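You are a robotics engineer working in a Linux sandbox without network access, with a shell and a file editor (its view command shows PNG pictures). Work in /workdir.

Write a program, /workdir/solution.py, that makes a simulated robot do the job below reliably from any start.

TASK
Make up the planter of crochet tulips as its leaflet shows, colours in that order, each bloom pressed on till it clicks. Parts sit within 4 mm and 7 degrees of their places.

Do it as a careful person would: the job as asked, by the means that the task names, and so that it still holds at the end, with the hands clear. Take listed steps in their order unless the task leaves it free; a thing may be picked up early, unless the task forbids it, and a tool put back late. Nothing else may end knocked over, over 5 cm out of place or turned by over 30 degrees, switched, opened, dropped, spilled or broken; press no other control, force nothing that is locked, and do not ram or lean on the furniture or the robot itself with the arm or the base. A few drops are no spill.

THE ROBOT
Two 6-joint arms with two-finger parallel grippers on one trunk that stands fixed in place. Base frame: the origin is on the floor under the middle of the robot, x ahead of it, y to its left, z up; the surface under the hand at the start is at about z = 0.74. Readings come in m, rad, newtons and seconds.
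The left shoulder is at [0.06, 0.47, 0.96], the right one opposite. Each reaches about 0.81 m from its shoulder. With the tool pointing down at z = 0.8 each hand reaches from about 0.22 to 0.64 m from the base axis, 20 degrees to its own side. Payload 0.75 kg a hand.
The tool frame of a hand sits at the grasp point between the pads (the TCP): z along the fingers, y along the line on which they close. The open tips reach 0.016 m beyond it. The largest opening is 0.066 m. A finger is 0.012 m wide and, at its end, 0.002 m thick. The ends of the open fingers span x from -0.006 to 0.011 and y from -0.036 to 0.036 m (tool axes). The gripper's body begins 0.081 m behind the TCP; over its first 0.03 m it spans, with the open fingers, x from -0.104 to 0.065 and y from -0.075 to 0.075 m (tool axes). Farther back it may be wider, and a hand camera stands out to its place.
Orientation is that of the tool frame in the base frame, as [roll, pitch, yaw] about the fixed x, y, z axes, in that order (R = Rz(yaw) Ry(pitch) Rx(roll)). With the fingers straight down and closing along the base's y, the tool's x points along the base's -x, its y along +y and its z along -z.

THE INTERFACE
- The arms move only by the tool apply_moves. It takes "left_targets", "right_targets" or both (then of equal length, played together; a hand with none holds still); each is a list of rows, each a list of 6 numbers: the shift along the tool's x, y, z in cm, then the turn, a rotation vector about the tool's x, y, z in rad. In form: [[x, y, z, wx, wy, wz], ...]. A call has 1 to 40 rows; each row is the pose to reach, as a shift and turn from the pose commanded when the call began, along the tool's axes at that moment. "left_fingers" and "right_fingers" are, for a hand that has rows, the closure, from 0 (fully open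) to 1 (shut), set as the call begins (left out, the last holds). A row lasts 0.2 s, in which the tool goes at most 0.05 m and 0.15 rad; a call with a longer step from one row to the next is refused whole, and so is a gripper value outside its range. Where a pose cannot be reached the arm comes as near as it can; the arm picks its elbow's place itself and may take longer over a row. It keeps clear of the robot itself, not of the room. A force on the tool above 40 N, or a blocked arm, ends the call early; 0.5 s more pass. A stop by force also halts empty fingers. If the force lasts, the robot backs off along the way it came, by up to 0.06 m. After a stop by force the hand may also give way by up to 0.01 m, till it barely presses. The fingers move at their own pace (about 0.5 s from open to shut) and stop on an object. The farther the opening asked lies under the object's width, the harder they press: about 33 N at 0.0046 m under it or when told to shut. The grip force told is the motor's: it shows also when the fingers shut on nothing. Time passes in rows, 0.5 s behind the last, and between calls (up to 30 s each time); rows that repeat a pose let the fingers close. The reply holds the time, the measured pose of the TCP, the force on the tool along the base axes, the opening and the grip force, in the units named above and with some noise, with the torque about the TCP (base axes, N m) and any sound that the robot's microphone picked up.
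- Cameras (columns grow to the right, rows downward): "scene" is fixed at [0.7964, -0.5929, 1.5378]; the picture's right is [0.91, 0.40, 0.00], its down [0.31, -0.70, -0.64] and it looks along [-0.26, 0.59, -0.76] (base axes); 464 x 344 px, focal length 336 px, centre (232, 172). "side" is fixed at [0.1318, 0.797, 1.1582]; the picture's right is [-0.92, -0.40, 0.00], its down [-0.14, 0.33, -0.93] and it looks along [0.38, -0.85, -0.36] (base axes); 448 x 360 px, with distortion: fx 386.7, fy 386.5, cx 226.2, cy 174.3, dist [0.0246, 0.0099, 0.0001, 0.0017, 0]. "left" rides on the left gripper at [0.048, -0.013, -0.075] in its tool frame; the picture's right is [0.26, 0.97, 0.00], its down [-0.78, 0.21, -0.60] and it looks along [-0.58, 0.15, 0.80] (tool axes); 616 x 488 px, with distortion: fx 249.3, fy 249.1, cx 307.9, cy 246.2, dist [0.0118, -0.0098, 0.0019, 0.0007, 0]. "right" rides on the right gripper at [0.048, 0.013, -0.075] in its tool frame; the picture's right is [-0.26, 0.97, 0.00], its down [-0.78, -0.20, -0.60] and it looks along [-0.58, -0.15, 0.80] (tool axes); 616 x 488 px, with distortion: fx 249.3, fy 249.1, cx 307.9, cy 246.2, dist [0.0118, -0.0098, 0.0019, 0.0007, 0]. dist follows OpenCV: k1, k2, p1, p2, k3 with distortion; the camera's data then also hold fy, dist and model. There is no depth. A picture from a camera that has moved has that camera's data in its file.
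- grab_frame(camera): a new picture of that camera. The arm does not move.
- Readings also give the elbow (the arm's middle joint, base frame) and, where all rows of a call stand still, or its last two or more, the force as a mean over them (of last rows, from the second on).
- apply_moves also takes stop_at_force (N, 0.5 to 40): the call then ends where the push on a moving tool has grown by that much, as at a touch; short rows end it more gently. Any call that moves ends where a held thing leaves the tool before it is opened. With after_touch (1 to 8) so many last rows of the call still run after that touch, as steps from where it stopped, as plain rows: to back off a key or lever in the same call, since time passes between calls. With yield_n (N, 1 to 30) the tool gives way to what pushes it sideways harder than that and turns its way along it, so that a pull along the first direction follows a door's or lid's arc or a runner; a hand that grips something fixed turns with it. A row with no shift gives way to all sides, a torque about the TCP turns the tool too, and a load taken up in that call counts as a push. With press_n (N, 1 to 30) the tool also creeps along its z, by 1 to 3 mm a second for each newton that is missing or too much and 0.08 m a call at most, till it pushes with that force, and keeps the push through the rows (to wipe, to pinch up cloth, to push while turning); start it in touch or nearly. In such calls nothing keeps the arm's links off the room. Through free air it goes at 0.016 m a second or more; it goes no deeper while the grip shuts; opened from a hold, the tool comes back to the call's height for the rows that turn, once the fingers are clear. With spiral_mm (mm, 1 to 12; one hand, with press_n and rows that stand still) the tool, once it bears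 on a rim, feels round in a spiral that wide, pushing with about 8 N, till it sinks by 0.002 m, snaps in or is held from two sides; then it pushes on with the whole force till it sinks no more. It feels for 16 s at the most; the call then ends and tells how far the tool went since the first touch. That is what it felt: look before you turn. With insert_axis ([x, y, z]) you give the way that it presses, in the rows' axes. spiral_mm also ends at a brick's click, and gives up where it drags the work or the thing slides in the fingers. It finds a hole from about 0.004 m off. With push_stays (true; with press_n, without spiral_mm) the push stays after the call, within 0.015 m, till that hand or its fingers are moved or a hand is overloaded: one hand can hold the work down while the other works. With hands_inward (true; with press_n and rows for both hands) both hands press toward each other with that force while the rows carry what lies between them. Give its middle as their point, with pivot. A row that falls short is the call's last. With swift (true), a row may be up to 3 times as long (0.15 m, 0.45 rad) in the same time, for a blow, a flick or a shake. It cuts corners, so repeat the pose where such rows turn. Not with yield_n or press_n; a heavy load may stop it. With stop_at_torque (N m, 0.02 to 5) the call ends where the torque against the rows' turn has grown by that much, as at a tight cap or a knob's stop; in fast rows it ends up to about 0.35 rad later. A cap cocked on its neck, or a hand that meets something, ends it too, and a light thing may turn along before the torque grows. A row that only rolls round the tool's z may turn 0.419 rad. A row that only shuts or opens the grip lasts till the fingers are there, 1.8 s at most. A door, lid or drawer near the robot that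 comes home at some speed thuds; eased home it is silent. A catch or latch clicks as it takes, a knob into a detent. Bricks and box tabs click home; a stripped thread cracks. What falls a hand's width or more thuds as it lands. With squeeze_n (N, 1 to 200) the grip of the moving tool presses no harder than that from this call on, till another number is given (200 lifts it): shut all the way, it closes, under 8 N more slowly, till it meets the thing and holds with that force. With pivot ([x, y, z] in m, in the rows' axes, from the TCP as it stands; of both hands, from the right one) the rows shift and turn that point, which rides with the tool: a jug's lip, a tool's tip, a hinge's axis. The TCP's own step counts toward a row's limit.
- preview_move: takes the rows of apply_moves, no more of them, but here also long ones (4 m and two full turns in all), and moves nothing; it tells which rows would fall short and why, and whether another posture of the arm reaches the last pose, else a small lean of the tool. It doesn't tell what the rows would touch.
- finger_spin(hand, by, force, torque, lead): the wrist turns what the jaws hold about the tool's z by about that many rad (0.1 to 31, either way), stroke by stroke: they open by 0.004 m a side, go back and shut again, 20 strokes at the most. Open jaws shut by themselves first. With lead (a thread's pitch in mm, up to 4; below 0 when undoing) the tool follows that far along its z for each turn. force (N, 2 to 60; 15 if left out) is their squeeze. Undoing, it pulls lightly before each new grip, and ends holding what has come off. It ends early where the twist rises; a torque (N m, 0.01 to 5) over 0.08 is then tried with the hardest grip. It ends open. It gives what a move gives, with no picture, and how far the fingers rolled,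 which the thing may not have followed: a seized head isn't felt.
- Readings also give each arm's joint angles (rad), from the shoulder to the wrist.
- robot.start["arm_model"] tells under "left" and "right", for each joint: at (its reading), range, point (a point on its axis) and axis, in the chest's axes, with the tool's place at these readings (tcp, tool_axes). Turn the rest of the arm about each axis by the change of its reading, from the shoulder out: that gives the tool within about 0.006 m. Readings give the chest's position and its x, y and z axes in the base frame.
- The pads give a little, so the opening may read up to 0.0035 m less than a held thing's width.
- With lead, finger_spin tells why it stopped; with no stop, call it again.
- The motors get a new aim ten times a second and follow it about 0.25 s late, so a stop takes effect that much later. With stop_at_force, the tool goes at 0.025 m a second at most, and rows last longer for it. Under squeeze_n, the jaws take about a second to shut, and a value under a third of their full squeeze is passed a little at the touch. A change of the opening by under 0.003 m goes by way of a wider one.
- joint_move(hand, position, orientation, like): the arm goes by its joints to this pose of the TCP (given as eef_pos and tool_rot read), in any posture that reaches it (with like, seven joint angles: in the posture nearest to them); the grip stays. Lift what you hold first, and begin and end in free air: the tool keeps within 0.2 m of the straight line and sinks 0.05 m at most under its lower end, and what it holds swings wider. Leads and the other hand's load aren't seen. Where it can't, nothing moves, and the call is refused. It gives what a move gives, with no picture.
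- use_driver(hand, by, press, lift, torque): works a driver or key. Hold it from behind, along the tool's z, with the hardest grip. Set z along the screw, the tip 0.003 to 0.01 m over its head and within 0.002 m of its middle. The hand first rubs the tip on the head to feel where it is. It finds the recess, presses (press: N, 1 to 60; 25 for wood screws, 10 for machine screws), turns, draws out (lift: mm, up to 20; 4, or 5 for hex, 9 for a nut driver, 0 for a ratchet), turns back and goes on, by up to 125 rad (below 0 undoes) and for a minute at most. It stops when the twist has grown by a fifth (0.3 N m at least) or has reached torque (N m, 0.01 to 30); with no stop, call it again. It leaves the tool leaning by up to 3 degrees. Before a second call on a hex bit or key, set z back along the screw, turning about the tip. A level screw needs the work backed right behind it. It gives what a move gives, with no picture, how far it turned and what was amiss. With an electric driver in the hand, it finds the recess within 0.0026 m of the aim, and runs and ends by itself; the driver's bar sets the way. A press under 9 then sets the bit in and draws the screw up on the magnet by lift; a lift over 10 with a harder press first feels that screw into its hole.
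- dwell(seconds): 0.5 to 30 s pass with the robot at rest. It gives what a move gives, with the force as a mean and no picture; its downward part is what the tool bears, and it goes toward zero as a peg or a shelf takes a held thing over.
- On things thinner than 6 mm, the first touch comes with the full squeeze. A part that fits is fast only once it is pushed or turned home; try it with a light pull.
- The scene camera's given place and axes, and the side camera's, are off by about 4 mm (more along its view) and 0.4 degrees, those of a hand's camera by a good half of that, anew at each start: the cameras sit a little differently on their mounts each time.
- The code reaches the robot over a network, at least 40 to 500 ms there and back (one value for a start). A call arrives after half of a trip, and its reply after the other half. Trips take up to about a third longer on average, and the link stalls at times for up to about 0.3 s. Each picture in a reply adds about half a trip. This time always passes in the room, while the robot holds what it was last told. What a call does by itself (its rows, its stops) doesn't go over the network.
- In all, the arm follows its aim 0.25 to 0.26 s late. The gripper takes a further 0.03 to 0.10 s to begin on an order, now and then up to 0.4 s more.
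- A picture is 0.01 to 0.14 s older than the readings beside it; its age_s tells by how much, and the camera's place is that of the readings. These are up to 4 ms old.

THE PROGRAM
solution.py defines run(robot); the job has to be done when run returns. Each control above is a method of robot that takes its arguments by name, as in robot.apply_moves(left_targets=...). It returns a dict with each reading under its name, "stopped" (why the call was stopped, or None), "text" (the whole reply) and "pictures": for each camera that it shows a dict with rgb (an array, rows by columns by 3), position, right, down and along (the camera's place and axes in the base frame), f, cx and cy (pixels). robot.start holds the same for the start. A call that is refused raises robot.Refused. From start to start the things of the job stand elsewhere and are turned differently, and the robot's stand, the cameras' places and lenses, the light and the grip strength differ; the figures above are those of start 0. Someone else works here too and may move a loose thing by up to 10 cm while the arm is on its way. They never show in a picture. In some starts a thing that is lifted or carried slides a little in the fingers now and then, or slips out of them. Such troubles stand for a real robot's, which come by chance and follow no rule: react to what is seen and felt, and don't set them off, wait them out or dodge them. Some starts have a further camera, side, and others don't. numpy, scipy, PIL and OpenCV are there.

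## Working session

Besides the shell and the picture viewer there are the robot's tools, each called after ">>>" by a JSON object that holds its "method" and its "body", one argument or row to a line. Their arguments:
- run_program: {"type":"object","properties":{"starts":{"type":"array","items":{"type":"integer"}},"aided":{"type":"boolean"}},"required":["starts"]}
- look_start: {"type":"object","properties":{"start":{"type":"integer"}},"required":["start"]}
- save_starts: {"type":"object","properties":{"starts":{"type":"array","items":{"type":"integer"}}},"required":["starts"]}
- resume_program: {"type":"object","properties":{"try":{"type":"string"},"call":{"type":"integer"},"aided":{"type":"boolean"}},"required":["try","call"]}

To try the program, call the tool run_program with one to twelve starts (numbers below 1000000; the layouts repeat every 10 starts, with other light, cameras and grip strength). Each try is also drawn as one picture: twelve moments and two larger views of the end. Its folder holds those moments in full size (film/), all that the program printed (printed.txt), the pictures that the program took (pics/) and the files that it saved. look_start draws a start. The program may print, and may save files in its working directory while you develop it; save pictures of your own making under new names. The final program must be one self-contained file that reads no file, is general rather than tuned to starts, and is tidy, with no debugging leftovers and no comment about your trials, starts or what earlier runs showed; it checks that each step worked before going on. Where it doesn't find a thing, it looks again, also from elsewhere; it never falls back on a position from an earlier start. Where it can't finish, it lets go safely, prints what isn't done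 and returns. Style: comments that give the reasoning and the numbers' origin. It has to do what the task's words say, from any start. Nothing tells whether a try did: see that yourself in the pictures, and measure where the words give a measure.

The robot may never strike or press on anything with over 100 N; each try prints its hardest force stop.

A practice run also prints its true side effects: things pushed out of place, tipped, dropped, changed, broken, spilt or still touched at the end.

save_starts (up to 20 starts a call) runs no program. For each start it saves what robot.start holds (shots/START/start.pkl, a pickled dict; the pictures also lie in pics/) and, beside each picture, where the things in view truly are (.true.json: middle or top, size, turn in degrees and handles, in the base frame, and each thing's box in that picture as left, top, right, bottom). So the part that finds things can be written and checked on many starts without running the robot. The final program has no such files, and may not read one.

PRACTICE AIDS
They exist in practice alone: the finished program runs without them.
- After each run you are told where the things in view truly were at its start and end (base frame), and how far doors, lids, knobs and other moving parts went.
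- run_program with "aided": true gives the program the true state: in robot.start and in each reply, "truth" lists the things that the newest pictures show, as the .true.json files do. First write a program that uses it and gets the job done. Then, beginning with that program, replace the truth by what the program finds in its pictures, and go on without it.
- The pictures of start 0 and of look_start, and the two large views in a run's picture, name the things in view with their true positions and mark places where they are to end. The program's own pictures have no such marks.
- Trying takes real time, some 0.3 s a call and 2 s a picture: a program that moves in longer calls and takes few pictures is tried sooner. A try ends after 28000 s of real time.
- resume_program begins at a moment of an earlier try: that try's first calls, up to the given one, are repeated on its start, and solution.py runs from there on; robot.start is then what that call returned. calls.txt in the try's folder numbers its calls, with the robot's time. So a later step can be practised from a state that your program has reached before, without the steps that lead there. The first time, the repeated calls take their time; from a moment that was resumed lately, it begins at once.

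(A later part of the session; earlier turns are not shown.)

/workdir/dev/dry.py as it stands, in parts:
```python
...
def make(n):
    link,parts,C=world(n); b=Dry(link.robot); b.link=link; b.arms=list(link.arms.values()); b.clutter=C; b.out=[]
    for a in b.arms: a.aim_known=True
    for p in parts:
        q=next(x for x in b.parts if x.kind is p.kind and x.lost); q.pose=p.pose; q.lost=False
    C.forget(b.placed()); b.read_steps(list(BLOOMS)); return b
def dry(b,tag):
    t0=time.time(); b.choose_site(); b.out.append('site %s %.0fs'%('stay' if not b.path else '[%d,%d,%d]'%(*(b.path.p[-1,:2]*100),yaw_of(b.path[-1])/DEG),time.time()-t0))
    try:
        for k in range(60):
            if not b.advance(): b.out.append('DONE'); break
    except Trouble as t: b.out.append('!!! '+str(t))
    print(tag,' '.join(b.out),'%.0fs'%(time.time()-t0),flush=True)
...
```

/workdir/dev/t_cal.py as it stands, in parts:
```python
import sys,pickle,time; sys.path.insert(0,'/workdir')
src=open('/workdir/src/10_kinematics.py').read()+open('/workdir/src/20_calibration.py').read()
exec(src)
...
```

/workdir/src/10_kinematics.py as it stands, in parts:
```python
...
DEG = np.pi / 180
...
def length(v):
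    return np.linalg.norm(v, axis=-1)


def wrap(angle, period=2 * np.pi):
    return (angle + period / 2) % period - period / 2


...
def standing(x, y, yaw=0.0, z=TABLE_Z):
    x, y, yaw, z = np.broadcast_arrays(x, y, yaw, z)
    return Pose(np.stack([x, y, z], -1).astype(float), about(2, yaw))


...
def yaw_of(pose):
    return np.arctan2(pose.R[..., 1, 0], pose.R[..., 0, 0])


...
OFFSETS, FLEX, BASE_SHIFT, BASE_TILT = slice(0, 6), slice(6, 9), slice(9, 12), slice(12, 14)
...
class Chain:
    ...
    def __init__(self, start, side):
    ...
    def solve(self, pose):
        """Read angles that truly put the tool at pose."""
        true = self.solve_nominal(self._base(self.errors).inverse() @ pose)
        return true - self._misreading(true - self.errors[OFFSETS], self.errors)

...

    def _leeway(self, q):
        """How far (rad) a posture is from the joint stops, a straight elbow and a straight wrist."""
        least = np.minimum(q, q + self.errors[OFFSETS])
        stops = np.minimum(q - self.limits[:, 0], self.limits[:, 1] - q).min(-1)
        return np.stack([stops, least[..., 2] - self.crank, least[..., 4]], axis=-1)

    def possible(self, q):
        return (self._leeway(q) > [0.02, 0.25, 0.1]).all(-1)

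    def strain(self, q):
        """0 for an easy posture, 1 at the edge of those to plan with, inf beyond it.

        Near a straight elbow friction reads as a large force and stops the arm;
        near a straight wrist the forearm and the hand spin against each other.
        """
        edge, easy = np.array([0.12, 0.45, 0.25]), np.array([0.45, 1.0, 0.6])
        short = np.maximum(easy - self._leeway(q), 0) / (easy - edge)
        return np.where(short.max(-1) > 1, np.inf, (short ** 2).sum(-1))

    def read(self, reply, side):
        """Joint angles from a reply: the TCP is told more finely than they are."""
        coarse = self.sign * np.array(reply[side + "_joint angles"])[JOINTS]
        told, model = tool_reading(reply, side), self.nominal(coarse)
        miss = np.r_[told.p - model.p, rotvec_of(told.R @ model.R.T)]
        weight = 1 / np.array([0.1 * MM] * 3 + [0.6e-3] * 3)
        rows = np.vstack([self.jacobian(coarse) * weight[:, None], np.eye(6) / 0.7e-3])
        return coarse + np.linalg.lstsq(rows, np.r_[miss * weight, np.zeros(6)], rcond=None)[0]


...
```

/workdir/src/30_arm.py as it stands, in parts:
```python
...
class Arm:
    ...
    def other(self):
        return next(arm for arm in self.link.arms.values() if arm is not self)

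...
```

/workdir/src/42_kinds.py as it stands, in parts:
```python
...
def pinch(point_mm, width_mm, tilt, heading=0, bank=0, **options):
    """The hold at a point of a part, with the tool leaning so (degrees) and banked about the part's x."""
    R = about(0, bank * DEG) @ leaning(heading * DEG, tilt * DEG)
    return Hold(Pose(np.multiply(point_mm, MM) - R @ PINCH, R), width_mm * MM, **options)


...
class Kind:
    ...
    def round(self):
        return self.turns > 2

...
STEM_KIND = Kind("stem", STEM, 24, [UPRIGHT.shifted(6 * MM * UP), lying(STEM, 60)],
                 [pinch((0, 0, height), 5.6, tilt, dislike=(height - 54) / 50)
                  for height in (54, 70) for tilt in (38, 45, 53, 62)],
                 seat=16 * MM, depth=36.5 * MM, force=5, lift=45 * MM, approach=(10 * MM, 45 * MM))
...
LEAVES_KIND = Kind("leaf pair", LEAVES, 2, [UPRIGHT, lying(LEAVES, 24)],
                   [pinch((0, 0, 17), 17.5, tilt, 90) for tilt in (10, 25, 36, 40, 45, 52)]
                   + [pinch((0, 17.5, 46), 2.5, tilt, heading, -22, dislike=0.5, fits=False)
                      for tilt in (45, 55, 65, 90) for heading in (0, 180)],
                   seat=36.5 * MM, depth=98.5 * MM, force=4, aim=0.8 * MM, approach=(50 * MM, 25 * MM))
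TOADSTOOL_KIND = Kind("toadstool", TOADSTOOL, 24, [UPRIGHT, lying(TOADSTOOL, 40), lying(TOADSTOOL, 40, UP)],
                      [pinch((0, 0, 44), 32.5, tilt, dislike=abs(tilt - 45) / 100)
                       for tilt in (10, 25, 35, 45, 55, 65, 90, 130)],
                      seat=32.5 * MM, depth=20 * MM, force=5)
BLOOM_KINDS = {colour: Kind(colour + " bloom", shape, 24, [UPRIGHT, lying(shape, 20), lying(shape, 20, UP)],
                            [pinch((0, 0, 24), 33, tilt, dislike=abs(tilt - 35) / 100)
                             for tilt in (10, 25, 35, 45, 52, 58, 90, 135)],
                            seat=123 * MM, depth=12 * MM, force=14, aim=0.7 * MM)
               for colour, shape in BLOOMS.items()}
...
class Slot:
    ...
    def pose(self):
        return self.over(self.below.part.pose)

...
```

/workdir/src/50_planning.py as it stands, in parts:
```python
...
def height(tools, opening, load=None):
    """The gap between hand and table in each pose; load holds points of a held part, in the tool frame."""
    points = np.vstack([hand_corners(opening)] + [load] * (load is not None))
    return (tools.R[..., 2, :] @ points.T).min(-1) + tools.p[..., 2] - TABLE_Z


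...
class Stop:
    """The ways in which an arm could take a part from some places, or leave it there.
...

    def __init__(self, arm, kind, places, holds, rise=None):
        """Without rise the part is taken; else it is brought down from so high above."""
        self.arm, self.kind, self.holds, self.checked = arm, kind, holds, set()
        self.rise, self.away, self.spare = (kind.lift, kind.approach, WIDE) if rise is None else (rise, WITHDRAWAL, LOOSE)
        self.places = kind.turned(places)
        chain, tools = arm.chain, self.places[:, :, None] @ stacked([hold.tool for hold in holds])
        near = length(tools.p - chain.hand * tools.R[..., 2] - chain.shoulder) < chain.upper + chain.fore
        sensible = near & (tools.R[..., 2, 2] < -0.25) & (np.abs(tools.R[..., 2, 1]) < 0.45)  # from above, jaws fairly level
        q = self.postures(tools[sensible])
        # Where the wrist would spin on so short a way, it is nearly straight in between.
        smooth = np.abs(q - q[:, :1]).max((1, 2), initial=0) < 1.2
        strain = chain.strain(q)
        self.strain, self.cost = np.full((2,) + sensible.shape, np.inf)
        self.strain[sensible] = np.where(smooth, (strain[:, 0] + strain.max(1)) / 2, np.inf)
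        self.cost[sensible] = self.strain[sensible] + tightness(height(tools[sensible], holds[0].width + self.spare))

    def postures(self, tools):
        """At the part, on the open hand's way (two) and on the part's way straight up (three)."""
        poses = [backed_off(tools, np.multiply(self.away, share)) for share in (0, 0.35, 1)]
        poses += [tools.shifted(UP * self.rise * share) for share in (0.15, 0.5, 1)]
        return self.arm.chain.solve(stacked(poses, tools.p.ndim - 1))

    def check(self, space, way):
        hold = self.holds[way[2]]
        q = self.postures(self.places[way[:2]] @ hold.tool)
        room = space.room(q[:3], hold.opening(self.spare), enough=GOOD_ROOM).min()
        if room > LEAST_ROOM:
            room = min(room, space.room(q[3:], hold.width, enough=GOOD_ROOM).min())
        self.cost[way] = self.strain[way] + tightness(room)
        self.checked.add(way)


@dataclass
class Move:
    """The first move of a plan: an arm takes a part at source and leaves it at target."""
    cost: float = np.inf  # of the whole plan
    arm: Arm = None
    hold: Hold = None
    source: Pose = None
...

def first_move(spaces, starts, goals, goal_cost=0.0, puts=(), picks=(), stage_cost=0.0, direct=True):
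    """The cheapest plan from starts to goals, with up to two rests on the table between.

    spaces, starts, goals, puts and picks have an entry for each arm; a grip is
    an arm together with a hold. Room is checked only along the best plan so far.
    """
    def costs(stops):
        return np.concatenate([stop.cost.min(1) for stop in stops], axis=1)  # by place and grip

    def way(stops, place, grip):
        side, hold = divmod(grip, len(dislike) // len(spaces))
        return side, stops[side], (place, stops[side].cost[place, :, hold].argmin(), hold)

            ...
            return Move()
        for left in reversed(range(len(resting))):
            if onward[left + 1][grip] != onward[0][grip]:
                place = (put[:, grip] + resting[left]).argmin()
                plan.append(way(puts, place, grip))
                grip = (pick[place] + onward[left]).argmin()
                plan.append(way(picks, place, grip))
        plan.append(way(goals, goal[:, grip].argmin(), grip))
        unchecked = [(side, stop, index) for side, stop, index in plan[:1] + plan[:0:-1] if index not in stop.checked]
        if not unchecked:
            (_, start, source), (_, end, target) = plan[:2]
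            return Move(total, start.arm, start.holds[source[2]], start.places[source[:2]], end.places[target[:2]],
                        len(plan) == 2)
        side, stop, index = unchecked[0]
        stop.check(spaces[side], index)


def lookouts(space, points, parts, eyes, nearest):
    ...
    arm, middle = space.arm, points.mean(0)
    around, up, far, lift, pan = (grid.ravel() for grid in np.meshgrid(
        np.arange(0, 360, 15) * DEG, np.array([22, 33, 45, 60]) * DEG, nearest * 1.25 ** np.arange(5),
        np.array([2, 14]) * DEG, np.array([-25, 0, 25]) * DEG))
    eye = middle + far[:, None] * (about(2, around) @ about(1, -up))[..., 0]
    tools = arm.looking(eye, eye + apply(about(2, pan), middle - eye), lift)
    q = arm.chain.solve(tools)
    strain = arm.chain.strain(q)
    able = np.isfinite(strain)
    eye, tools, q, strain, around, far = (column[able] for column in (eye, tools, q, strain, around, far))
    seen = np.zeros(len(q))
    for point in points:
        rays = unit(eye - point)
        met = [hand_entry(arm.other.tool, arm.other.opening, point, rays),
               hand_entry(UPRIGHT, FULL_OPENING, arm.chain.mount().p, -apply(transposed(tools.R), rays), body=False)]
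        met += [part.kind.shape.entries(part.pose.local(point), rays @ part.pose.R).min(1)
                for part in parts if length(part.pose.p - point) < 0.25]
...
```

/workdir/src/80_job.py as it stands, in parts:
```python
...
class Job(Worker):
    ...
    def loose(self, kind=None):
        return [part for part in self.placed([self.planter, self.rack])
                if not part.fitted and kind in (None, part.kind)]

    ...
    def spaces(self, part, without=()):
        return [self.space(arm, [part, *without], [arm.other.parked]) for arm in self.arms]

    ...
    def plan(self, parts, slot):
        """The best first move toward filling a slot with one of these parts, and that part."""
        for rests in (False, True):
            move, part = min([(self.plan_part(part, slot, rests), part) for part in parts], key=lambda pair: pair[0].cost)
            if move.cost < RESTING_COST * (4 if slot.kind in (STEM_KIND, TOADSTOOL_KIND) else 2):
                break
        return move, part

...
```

```bash
cd /workdir && export OMP_NUM_THREADS=1 OPENBLAS_NUM_THREADS=1 && python3 - <<'E'
import re
def sub(f,a,b,n=1):
    s=open(f).read(); assert s.count(a)>=1,(f,a); 
    if n==1: assert s.count(a)==1,(f,a,s.count(a))
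    open(f,'w').write(s.replace(a,b))
f='src/10_kinematics.py'
sub(f,'[0.02, 0.25, 0.1]','[0.02, 0.25, 0.07]')
sub(f,'"""0 for an easy posture, 1 at the edge of those to plan with, inf beyond it.','"""0 for an easy posture, 5 at the edge of those to plan with, inf beyond it.')
sub(f,'edge, easy = np.array([0.12, 0.45, 0.25]), np.array([0.45, 1.0, 0.6])','edge, easy = np.array([0.08, 0.35, 0.12]), np.array([0.45, 1.0, 0.6])')
sub(f,'(short ** 2).sum(-1))','(short ** 2 + 4 * short ** 8).sum(-1))')
f='src/42_kinds.py'
sub(f,'''                   [pinch((0, 0, 17), 17.5, tilt, 90) for tilt in (10, 25, 36, 40, 45, 52)]
''','''                   [pinch((0, 0, 17), 17.5, tilt, 90) for tilt in (10, 25, 36, 40, 45, 52)]
                   + [pinch((0, 0, 17), 17.5, tilt, 90 + askew, dislike=1) for tilt in (45, 52) for askew in (-12, 12)]
''')
sub(f,'for tilt in (45, 55, 65, 90) for heading in (0, 180)]','for tilt in (45, 55, 65, 72, 90) for heading in (0, 180)]')
sub(f,'''                            [pinch((0, 0, 24), 33, tilt, dislike=abs(tilt - 35) / 100)
                             for tilt in (10, 25, 35, 45, 52, 58, 90, 135)],''','''                            [pinch((0, 0, 24), 33, tilt, dislike=abs(tilt - 35) / 100)
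                             for tilt in (10, 25, 35, 45, 52, 90, 135)]
                            + [pinch((0, 0, 27), 33, tilt, heading, dislike=0.3) for tilt in (55, 61) for heading in (0, 7.5)],''')
f='src/50_planning.py'
sub(f,'''    def __init__(self, arm, kind, places, holds, rise=None):
        """Without rise the part is taken; else it is brought down from so high above."""
        self.arm, self.kind, self.holds, self.checked = arm, kind, holds, set()
''','''    def __init__(self, space, kind, places, holds, rise=None):
        """Without rise the part is taken; else it is brought down from so high above."""
        self.space, self.arm, self.holds, self.checked = space, space.arm, holds, set()
''')
sub(f,'chain, tools = arm.chain, self.places[:, :, None]','chain, tools = self.arm.chain, self.places[:, :, None]')
sub(f,'''    def check(self, space, way):
        hold = self.holds[way[2]]''','''    def check(self, way):
        space, hold = self.space, self.holds[way[2]]''')
sub(f,'''        self.checked.add(way)
''','''        self.checked.add(way)

    def cheapest(self):
        while True:
            way = np.unravel_index(self.cost.argmin(), self.cost.shape)
            if way in self.checked or np.isinf(self.cost[way]):
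                return self.cost[way]
            self.check(way)
''')
sub(f,'def first_move(spaces, starts, goals,','def first_move(starts, goals,')
sub(f,'    spaces, starts, goals, puts and picks have an entry for each arm;','    starts, goals, puts and picks have a Stop for each arm;')
sub(f,'''len(dislike) // len(spaces))
        return side, stops[side], (place''','''len(starts[0].holds))
        return stops[side], (place''')
sub(f,'''        unchecked = [(side, stop, index) for side, stop, index in plan[:1] + plan[:0:-1] if index not in stop.checked]
        if not unchecked:
            (_, start, source), (_, end, target) = plan[:2]''','''        unchecked = [(stop, index) for stop, index in plan[:1] + plan[:0:-1] if index not in stop.checked]
        if not unchecked:
            (start, source), (end, target) = plan[:2]''')
sub(f,'''        side, stop, index = unchecked[0]
        stop.check(spaces[side], index)''','''        stop, index = unchecked[0]
        stop.check(index)''')
sub(f,'able = np.isfinite(strain)','able = strain < 2.5')
E
cat > dev/t.py <<'E'
exec(open('/workdir/dev/dry.py').read().split("if __name__")[0])
for n in (2,3,4,7,8,9):
    b=make(n)
    print('layout',n)
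    for p in b.loose():
        if p.kind in BLOOM_KINDS.values() or p.kind is TOADSTOOL_KIND or p.kind is LEAVES_KIND:
            d=[length((p.pose.p-a.chain.shoulder)[:2]) for a in b.arms]; a=b.arms[int(np.argmin(d))]
            if min(d)<.66: continue
            out=[]
            for wo in ([p],[p,b.planter]+[x for x in b.parts if x.kind is STEM_KIND],[x for x in b.parts if x is not b.rack]):
                s=Stop(b.space(a,wo,[a.other.parked]),p.kind,p.pose[None],p.kind.holds); out.append('%.1f'%s.cheapest())
            w=np.unravel_index(s.cost.argmin(),s.cost.shape); h=s.holds[w[2]]; q=s.postures(s.places[w[:2]]@h.tool)
            print('  ',p.kind.name,(p.pose.p[:2]*100).round(),a.side,'d %.3f'%min(d),'ways',np.isfinite(s.strain).sum(),out,'hold',w[2],h.tilt,a.chain._leeway(q).min(0))
E
python3 dev/t.py
```

```text
layout 2
   red bloom [59.  7.] left d 0.668 ways 40 ['2.3', '0.6', '0.6'] hold 7 55 [0.23 1.05 0.42]
   yellow bloom [ 68. -15.] right d 0.701 ways 20 ['2.1', '2.1', '2.0'] hold 8 55 [0.14 0.87 0.34]
   pink bloom [ 74. -21.] right d 0.731 ways 0 ['inf', 'inf', 'inf'] hold 0 10 [-0.14 -0.    1.42]
   leaf pair [66. 16.] left d 0.678 ways 8 ['inf', '0.5', '0.5'] hold 15 67 [0.26 1.18 0.36]
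   leaf pair [76. 49.] left d 0.702 ways 2 ['1.0', '1.0', '1.0'] hold 11 49 [0.17 0.79 0.55]
layout 3
   yellow bloom [ 72. -18.] right d 0.720 ways 6 ['5.7', '5.7', '5.7'] hold 8 55 [0.09 0.76 0.21]
   leaf pair [78. 48.] left d 0.719 ways 2 ['inf', 'inf', '2.2'] hold 11 49 [0.17 0.77 0.23]
layout 4
   red bloom [68.  7.] left d 0.736 ways 0 ['inf', 'inf', 'inf'] hold 0 10 [-0.14 -0.    1.43]
layout 7
   purple bloom [63. -7.] right d 0.700 ways 19 ['inf', '1.8', '1.8'] hold 7 55 [0.16 0.89 0.3 ]
   leaf pair [75. 28.] left d 0.718 ways 0 ['inf', 'inf', 'inf'] hold 0 10 [-0.15 -0.    1.71]
layout 8
   red bloom [ 68. -17.] right d 0.684 ways 31 ['3.1', '0.9', '0.9'] hold 7 55 [0.2  0.98 0.37]
   purple bloom [68.  5.] left d 0.743 ways 0 ['inf', 'inf', 'inf'] hold 0 10 [-0.14 -0.01  1.45]
   toadstool [68. 14.] left d 0.699 ways 14 ['1.3', '1.1', '1.0'] hold 5 65 [0.19 1.03 0.33]
layout 9
   purple bloom [65. -2.] right d 0.738 ways 0 ['inf', 'inf', 'inf'] hold 0 10 [-0.14 -0.    1.43]
   toadstool [67. 17.] left d 0.682 ways 21 ['0.9', '0.6', '0.6'] hold 4 55 [0.22 0.96 0.46]
   leaf pair [73. 34.] left d 0.687 ways 4 ['inf', 'inf', '1.0'] hold 10 49 [0.28 1.01 0.25]
```

```bash
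cd /workdir && export OMP_NUM_THREADS=1 OPENBLAS_NUM_THREADS=1 && cat > dev/t.py <<'E'
exec(open('/workdir/dev/dry.py').read().split("if __name__")[0])
b=make(8); a=b.arms[0]; c=a.chain
print(c.limits, c.crank, c.upper,c.fore,c.hand,c.shoulder)
for n,name in ((2,'pink bloom'),(4,'red bloom'),(8,'purple bloom'),(9,'purple bloom')):
  b=make(n); p=next(p for p in b.parts if p.kind.name==name); a=min(b.arms,key=lambda a:length(a.chain.shoulder-p.pose.p)); c=a.chain
  d=p.pose.p-c.shoulder; r=np.arctan2(d[1],d[0])
  print(n,name,length(d[:2]),c.errors[OFFSETS])
  for hgt,tilt in ((27,55),(27,61),(31,61),(31,65),(34,68)):
    s=''
    for h in (0,4,8,12,16):
        t=standing(*p.pose.p[:2],r)@pinch((0,0,hgt),33,tilt,h).tool; q=c.solve(t)
        s+=' | %.2f %.2f %.2f'%tuple(c._leeway(q))
    print('  ',hgt,tilt,s,' clear %.1f'%(height(t,.049)*1e3))
E
python3 dev/t.py
```

```text
[[-3.05  3.05]
 [-1.82  1.22]
 [ 0.03  3.11]
 [-3.05  3.05]
 [-1.83  2.2 ]
 [-3.05  3.05]] 0.19598031343126604 0.30581384860728594 0.29997781584643884 0.19967623794532988 [0.06 0.47 0.96]
2 pink bloom 0.7309211238347393 [-0.01  0.01 -0.    0.06 -0.05  0.03]
   27 55  | 0.07 0.70 0.12 | 0.06 0.70 0.15 | 0.06 0.68 0.21 | 0.04 0.66 0.28 | 0.03 0.62 0.35  clear 15.3
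   27 61  | -0.10 0.78 0.06 | 0.07 0.78 0.10 | 0.06 0.76 0.17 | 0.05 0.74 0.24 | 0.03 0.70 0.32  clear 7.9
   31 61  | -0.10 0.79 0.05 | 0.08 0.78 0.09 | 0.07 0.77 0.17 | 0.06 0.74 0.24 | 0.04 0.71 0.32  clear 11.9
   31 65  | -0.11 0.83 0.17 | 0.07 0.82 0.18 | 0.06 0.81 0.23 | 0.05 0.78 0.28 | 0.04 0.74 0.35  clear 5.1
   34 68  | -0.12 0.85 0.24 | 0.07 0.84 0.26 | 0.06 0.83 0.29 | 0.05 0.80 0.33 | 0.03 0.77 0.39  clear 3.1
4 red bloom 0.7360791488483318 [ 0.   -0.    0.   -0.    0.01  0.  ]
   27 55  | 0.05 0.66 0.14 | 0.04 0.66 0.16 | 0.04 0.64 0.21 | 0.02 0.61 0.28 | 0.00 0.57 0.36  clear 15.3
   27 61  | -0.02 0.75 0.02 | 0.05 0.74 0.07 | 0.04 0.73 0.15 | 0.03 0.70 0.23 | 0.01 0.66 0.31  clear 7.9
   31 61  | -0.01 0.75 0.01 | 0.06 0.75 0.07 | 0.05 0.73 0.15 | 0.04 0.71 0.23 | 0.02 0.67 0.31  clear 11.9
   31 65  | -0.07 0.79 0.13 | 0.06 0.79 0.15 | 0.05 0.77 0.20 | 0.04 0.75 0.26 | 0.02 0.71 0.33  clear 5.1
   34 68  | -0.08 0.82 0.21 | 0.05 0.81 0.22 | 0.05 0.80 0.25 | 0.04 0.77 0.30 | 0.02 0.73 0.36  clear 3.1
8 purple bloom 0.7432377578763253 [ 0.01  0.    0.   -0.01 -0.01 -0.04]
   27 55  | 0.01 0.58 0.19 | 0.01 0.57 0.21 | -0.00 0.56 0.26 | -0.02 0.52 0.32 | -0.04 0.48 0.40  clear 15.3
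   27 61  | 0.02 0.67 0.01 | 0.02 0.67 0.08 | 0.01 0.65 0.16 | -0.00 0.62 0.24 | -0.02 0.58 0.33  clear 7.9
   31 61  | 0.03 0.68 0.01 | 0.03 0.68 0.08 | 0.02 0.66 0.16 | 0.01 0.63 0.24 | -0.01 0.59 0.33  clear 11.9
   31 65  | -0.12 0.72 0.11 | 0.03 0.72 0.13 | 0.02 0.70 0.19 | 0.00 0.67 0.26 | -0.02 0.63 0.33  clear 5.1
   34 68  | -0.12 0.75 0.19 | 0.03 0.75 0.20 | 0.02 0.73 0.24 | 0.01 0.70 0.30 | -0.01 0.66 0.36  clear 3.1
9 purple bloom 0.7377131098191944 [ 0.01  0.01  0.   -0.02 -0.02 -0.03]
   27 55  | 0.04 0.65 0.15 | 0.04 0.64 0.18 | 0.03 0.63 0.23 | 0.02 0.60 0.30 | -0.00 0.55 0.38  clear 15.3
   27 61  | 0.05 0.73 0.03 | 0.05 0.73 0.09 | 0.04 0.71 0.17 | 0.03 0.68 0.25 | 0.01 0.64 0.33  clear 7.9
   31 61  | 0.06 0.74 0.03 | 0.06 0.73 0.09 | 0.05 0.72 0.17 | 0.04 0.69 0.25 | 0.02 0.65 0.33  clear 11.9
   31 65  | -0.07 0.78 0.14 | 0.05 0.77 0.16 | 0.05 0.76 0.21 | 0.03 0.73 0.28 | 0.01 0.69 0.35  clear 5.1
   34 68  | -0.08 0.81 0.22 | 0.05 0.80 0.23 | 0.04 0.78 0.27 | 0.03 0.76 0.32 | 0.01 0.72 0.38  clear 3.1
```

```bash
cd /workdir && export OMP_NUM_THREADS=1 OPENBLAS_NUM_THREADS=1 && cat > ed.py <<'E'
def sub(f,a,b,n=1):
    f=f if '/' in f else __import__('glob').glob(f'/workdir/src/{f}*')[0]
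    s=open(f).read(); assert s.count(a)>=1,(f,a)
    if n==1: assert s.count(a)==1,(f,a,s.count(a))
    open(f,'w').write(s.replace(a,b))
def between(f,a,b,new):
    f=f if '/' in f else __import__('glob').glob(f'/workdir/src/{f}*')[0]
    s=open(f).read(); assert s.count(a)==1,(f,a,s.count(a)); i=s.index(a); j=s.index(b,i+1) if b else len(s)
    open(f,'w').write(s[:i]+new+s[j:])
E
python3 - <<'E'
from ed import *
between('10','    def _leeway(self, q):','    def read(self','''    def _leeway(self, q):
        """How far (rad) a posture is from the shoulder's stop, the other stops, a straight elbow and a straight wrist."""
        least = np.minimum(q, q + self.errors[OFFSETS])
        stops = np.minimum(q - self.limits[:, 0], self.limits[:, 1] - q)
        return np.stack([stops[..., 1], np.delete(stops, 1, axis=-1).min(-1),
                         least[..., 2] - self.crank, least[..., 4]], axis=-1)

    def possible(self, q):
        return (self._leeway(q) > [-0.01, 0.02, 0.25, 0.07]).all(-1)

    def strain(self, q):
        """0 for an easy posture, 5 at the edge of those to plan with, inf beyond it.

        Near a straight elbow friction reads as a large force and stops the arm;
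        near a straight wrist the forearm and the hand spin against each other.
        The farthest parts can be had only with the shoulder almost at its stop.
        """
        edge, easy = np.array([0.0, 0.1, 0.35, 0.12]), np.array([0.2, 0.45, 1.0, 0.6])
        short = np.maximum(easy - self._leeway(q), 0) / (easy - edge)
        return np.where(short.max(-1) > 1, np.inf, (short ** 2 + 4 * short ** 8).sum(-1))

''')
sub('42','[pinch((0, 0, 27), 33, tilt, heading, dislike=0.3) for tilt in (55, 61) for heading in (0, 7.5)]','[pinch((0, 0, 28), 33, tilt, heading, dislike=0.3) for tilt in (56, 62) for heading in (0, 7.5)]')
E
cat > dev/t.py <<'E'
exec(open('/workdir/dev/dry.py').read().split("if __name__")[0])
for n in (2,3,4,7,8,9):
    b=make(n)
    print('layout',n)
    for p in b.loose():
        if p.kind in BLOOM_KINDS.values() or p.kind is TOADSTOOL_KIND or p.kind is LEAVES_KIND:
            d=[length((p.pose.p-a.chain.shoulder)[:2]) for a in b.arms]; a=b.arms[int(np.argmin(d))]
            if min(d)<.66: continue
            out=[]
            for wo in ([p],[p,b.planter]+[x for x in b.parts if x.kind is STEM_KIND],[x for x in b.parts if x is not b.rack]):
                s=Stop(b.space(a,wo,[a.other.parked]),p.kind,p.pose[None],p.kind.holds); out.append('%.1f'%s.cheapest())
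            w=np.unravel_index(s.cost.argmin(),s.cost.shape); h=s.holds[w[2]]; q=s.postures(s.places[w[:2]]@h.tool)
            dd=p.pose.p-a.chain.shoulder
            print('  ',p.kind.name,(p.pose.p[:2]*100).round(),a.side,'d %.3f'%min(d),'yaw-rad %.0f'%(wrap(yaw_of(p.pose)-np.arctan2(dd[1],dd[0]),np.pi)/DEG),'ways',np.isfinite(s.strain).sum(),out,'hold',w[2],h.tilt,a.chain._leeway(q).min(0))
E
python3 dev/t.py
```

```text
layout 2
   red bloom [59.  7.] left d 0.668 yaw-rad 37 ways 46 ['1.2', '0.0', '0.0'] hold 8 56 [0.19 1.13 0.97 0.56]
   yellow bloom [ 68. -15.] right d 0.701 yaw-rad -20 ways 29 ['0.5', '0.5', '0.4'] hold 7 56 [0.14 1.03 0.87 0.37]
   pink bloom [ 74. -21.] right d 0.731 yaw-rad -18 ways 12 ['2.0', '2.0', '2.0'] hold 7 56 [0.05 0.83 0.67 0.26]
   leaf pair [66. 16.] left d 0.678 yaw-rad -3 ways 8 ['inf', '0.2', '0.2'] hold 10 49 [0.21 1.03 0.87 0.51]
   leaf pair [76. 49.] left d 0.702 yaw-rad -49 ways 6 ['0.1', '0.1', '0.1'] hold 11 49 [0.17 0.95 0.79 0.55]
layout 3
   yellow bloom [ 72. -18.] right d 0.720 yaw-rad -25 ways 18 ['1.1', '1.1', '1.1'] hold 8 56 [0.07 0.9  0.74 0.3 ]
   leaf pair [78. 48.] left d 0.719 yaw-rad -23 ways 2 ['inf', 'inf', '1.2'] hold 11 49 [0.17 0.94 0.77 0.23]
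layout 4
   red bloom [68.  7.] left d 0.736 yaw-rad 32 ways 9 ['inf', '3.0', '3.0'] hold 8 56 [0.04 0.81 0.65 0.22]
layout 7
   purple bloom [63. -7.] right d 0.700 yaw-rad -32 ways 29 ['inf', '0.3', '0.3'] hold 8 56 [0.12 0.99 0.82 0.45]
   leaf pair [75. 28.] left d 0.718 yaw-rad 67 ways 3 ['2.2', '2.2', '2.2'] hold 9 52 [0.08 0.88 0.72 0.24]
layout 8
   red bloom [ 68. -17.] right d 0.684 yaw-rad -20 ways 37 ['1.7', '0.1', '0.1'] hold 8 56 [0.16 1.07 0.91 0.51]
   purple bloom [68.  5.] left d 0.743 yaw-rad 36 ways 3 ['inf', '5.8', '5.8'] hold 7 56 [0.01 0.75 0.59 0.21]
   toadstool [68. 14.] left d 0.699 yaw-rad 29 ways 16 ['0.5', '0.3', '0.2'] hold 5 65 [0.12 1.02 0.86 0.59]
layout 9
   purple bloom [65. -2.] right d 0.738 yaw-rad -33 ways 8 ['inf', '3.0', '3.0'] hold 8 56 [0.03 0.79 0.63 0.25]
   toadstool [67. 17.] left d 0.682 yaw-rad 25 ways 22 ['0.2', '0.0', '0.0'] hold 5 65 [0.2  0.87 1.04 0.53]
   leaf pair [73. 34.] left d 0.687 yaw-rad 34 ways 4 ['inf', 'inf', '0.8'] hold 10 49 [0.28 1.17 1.01 0.25]
```

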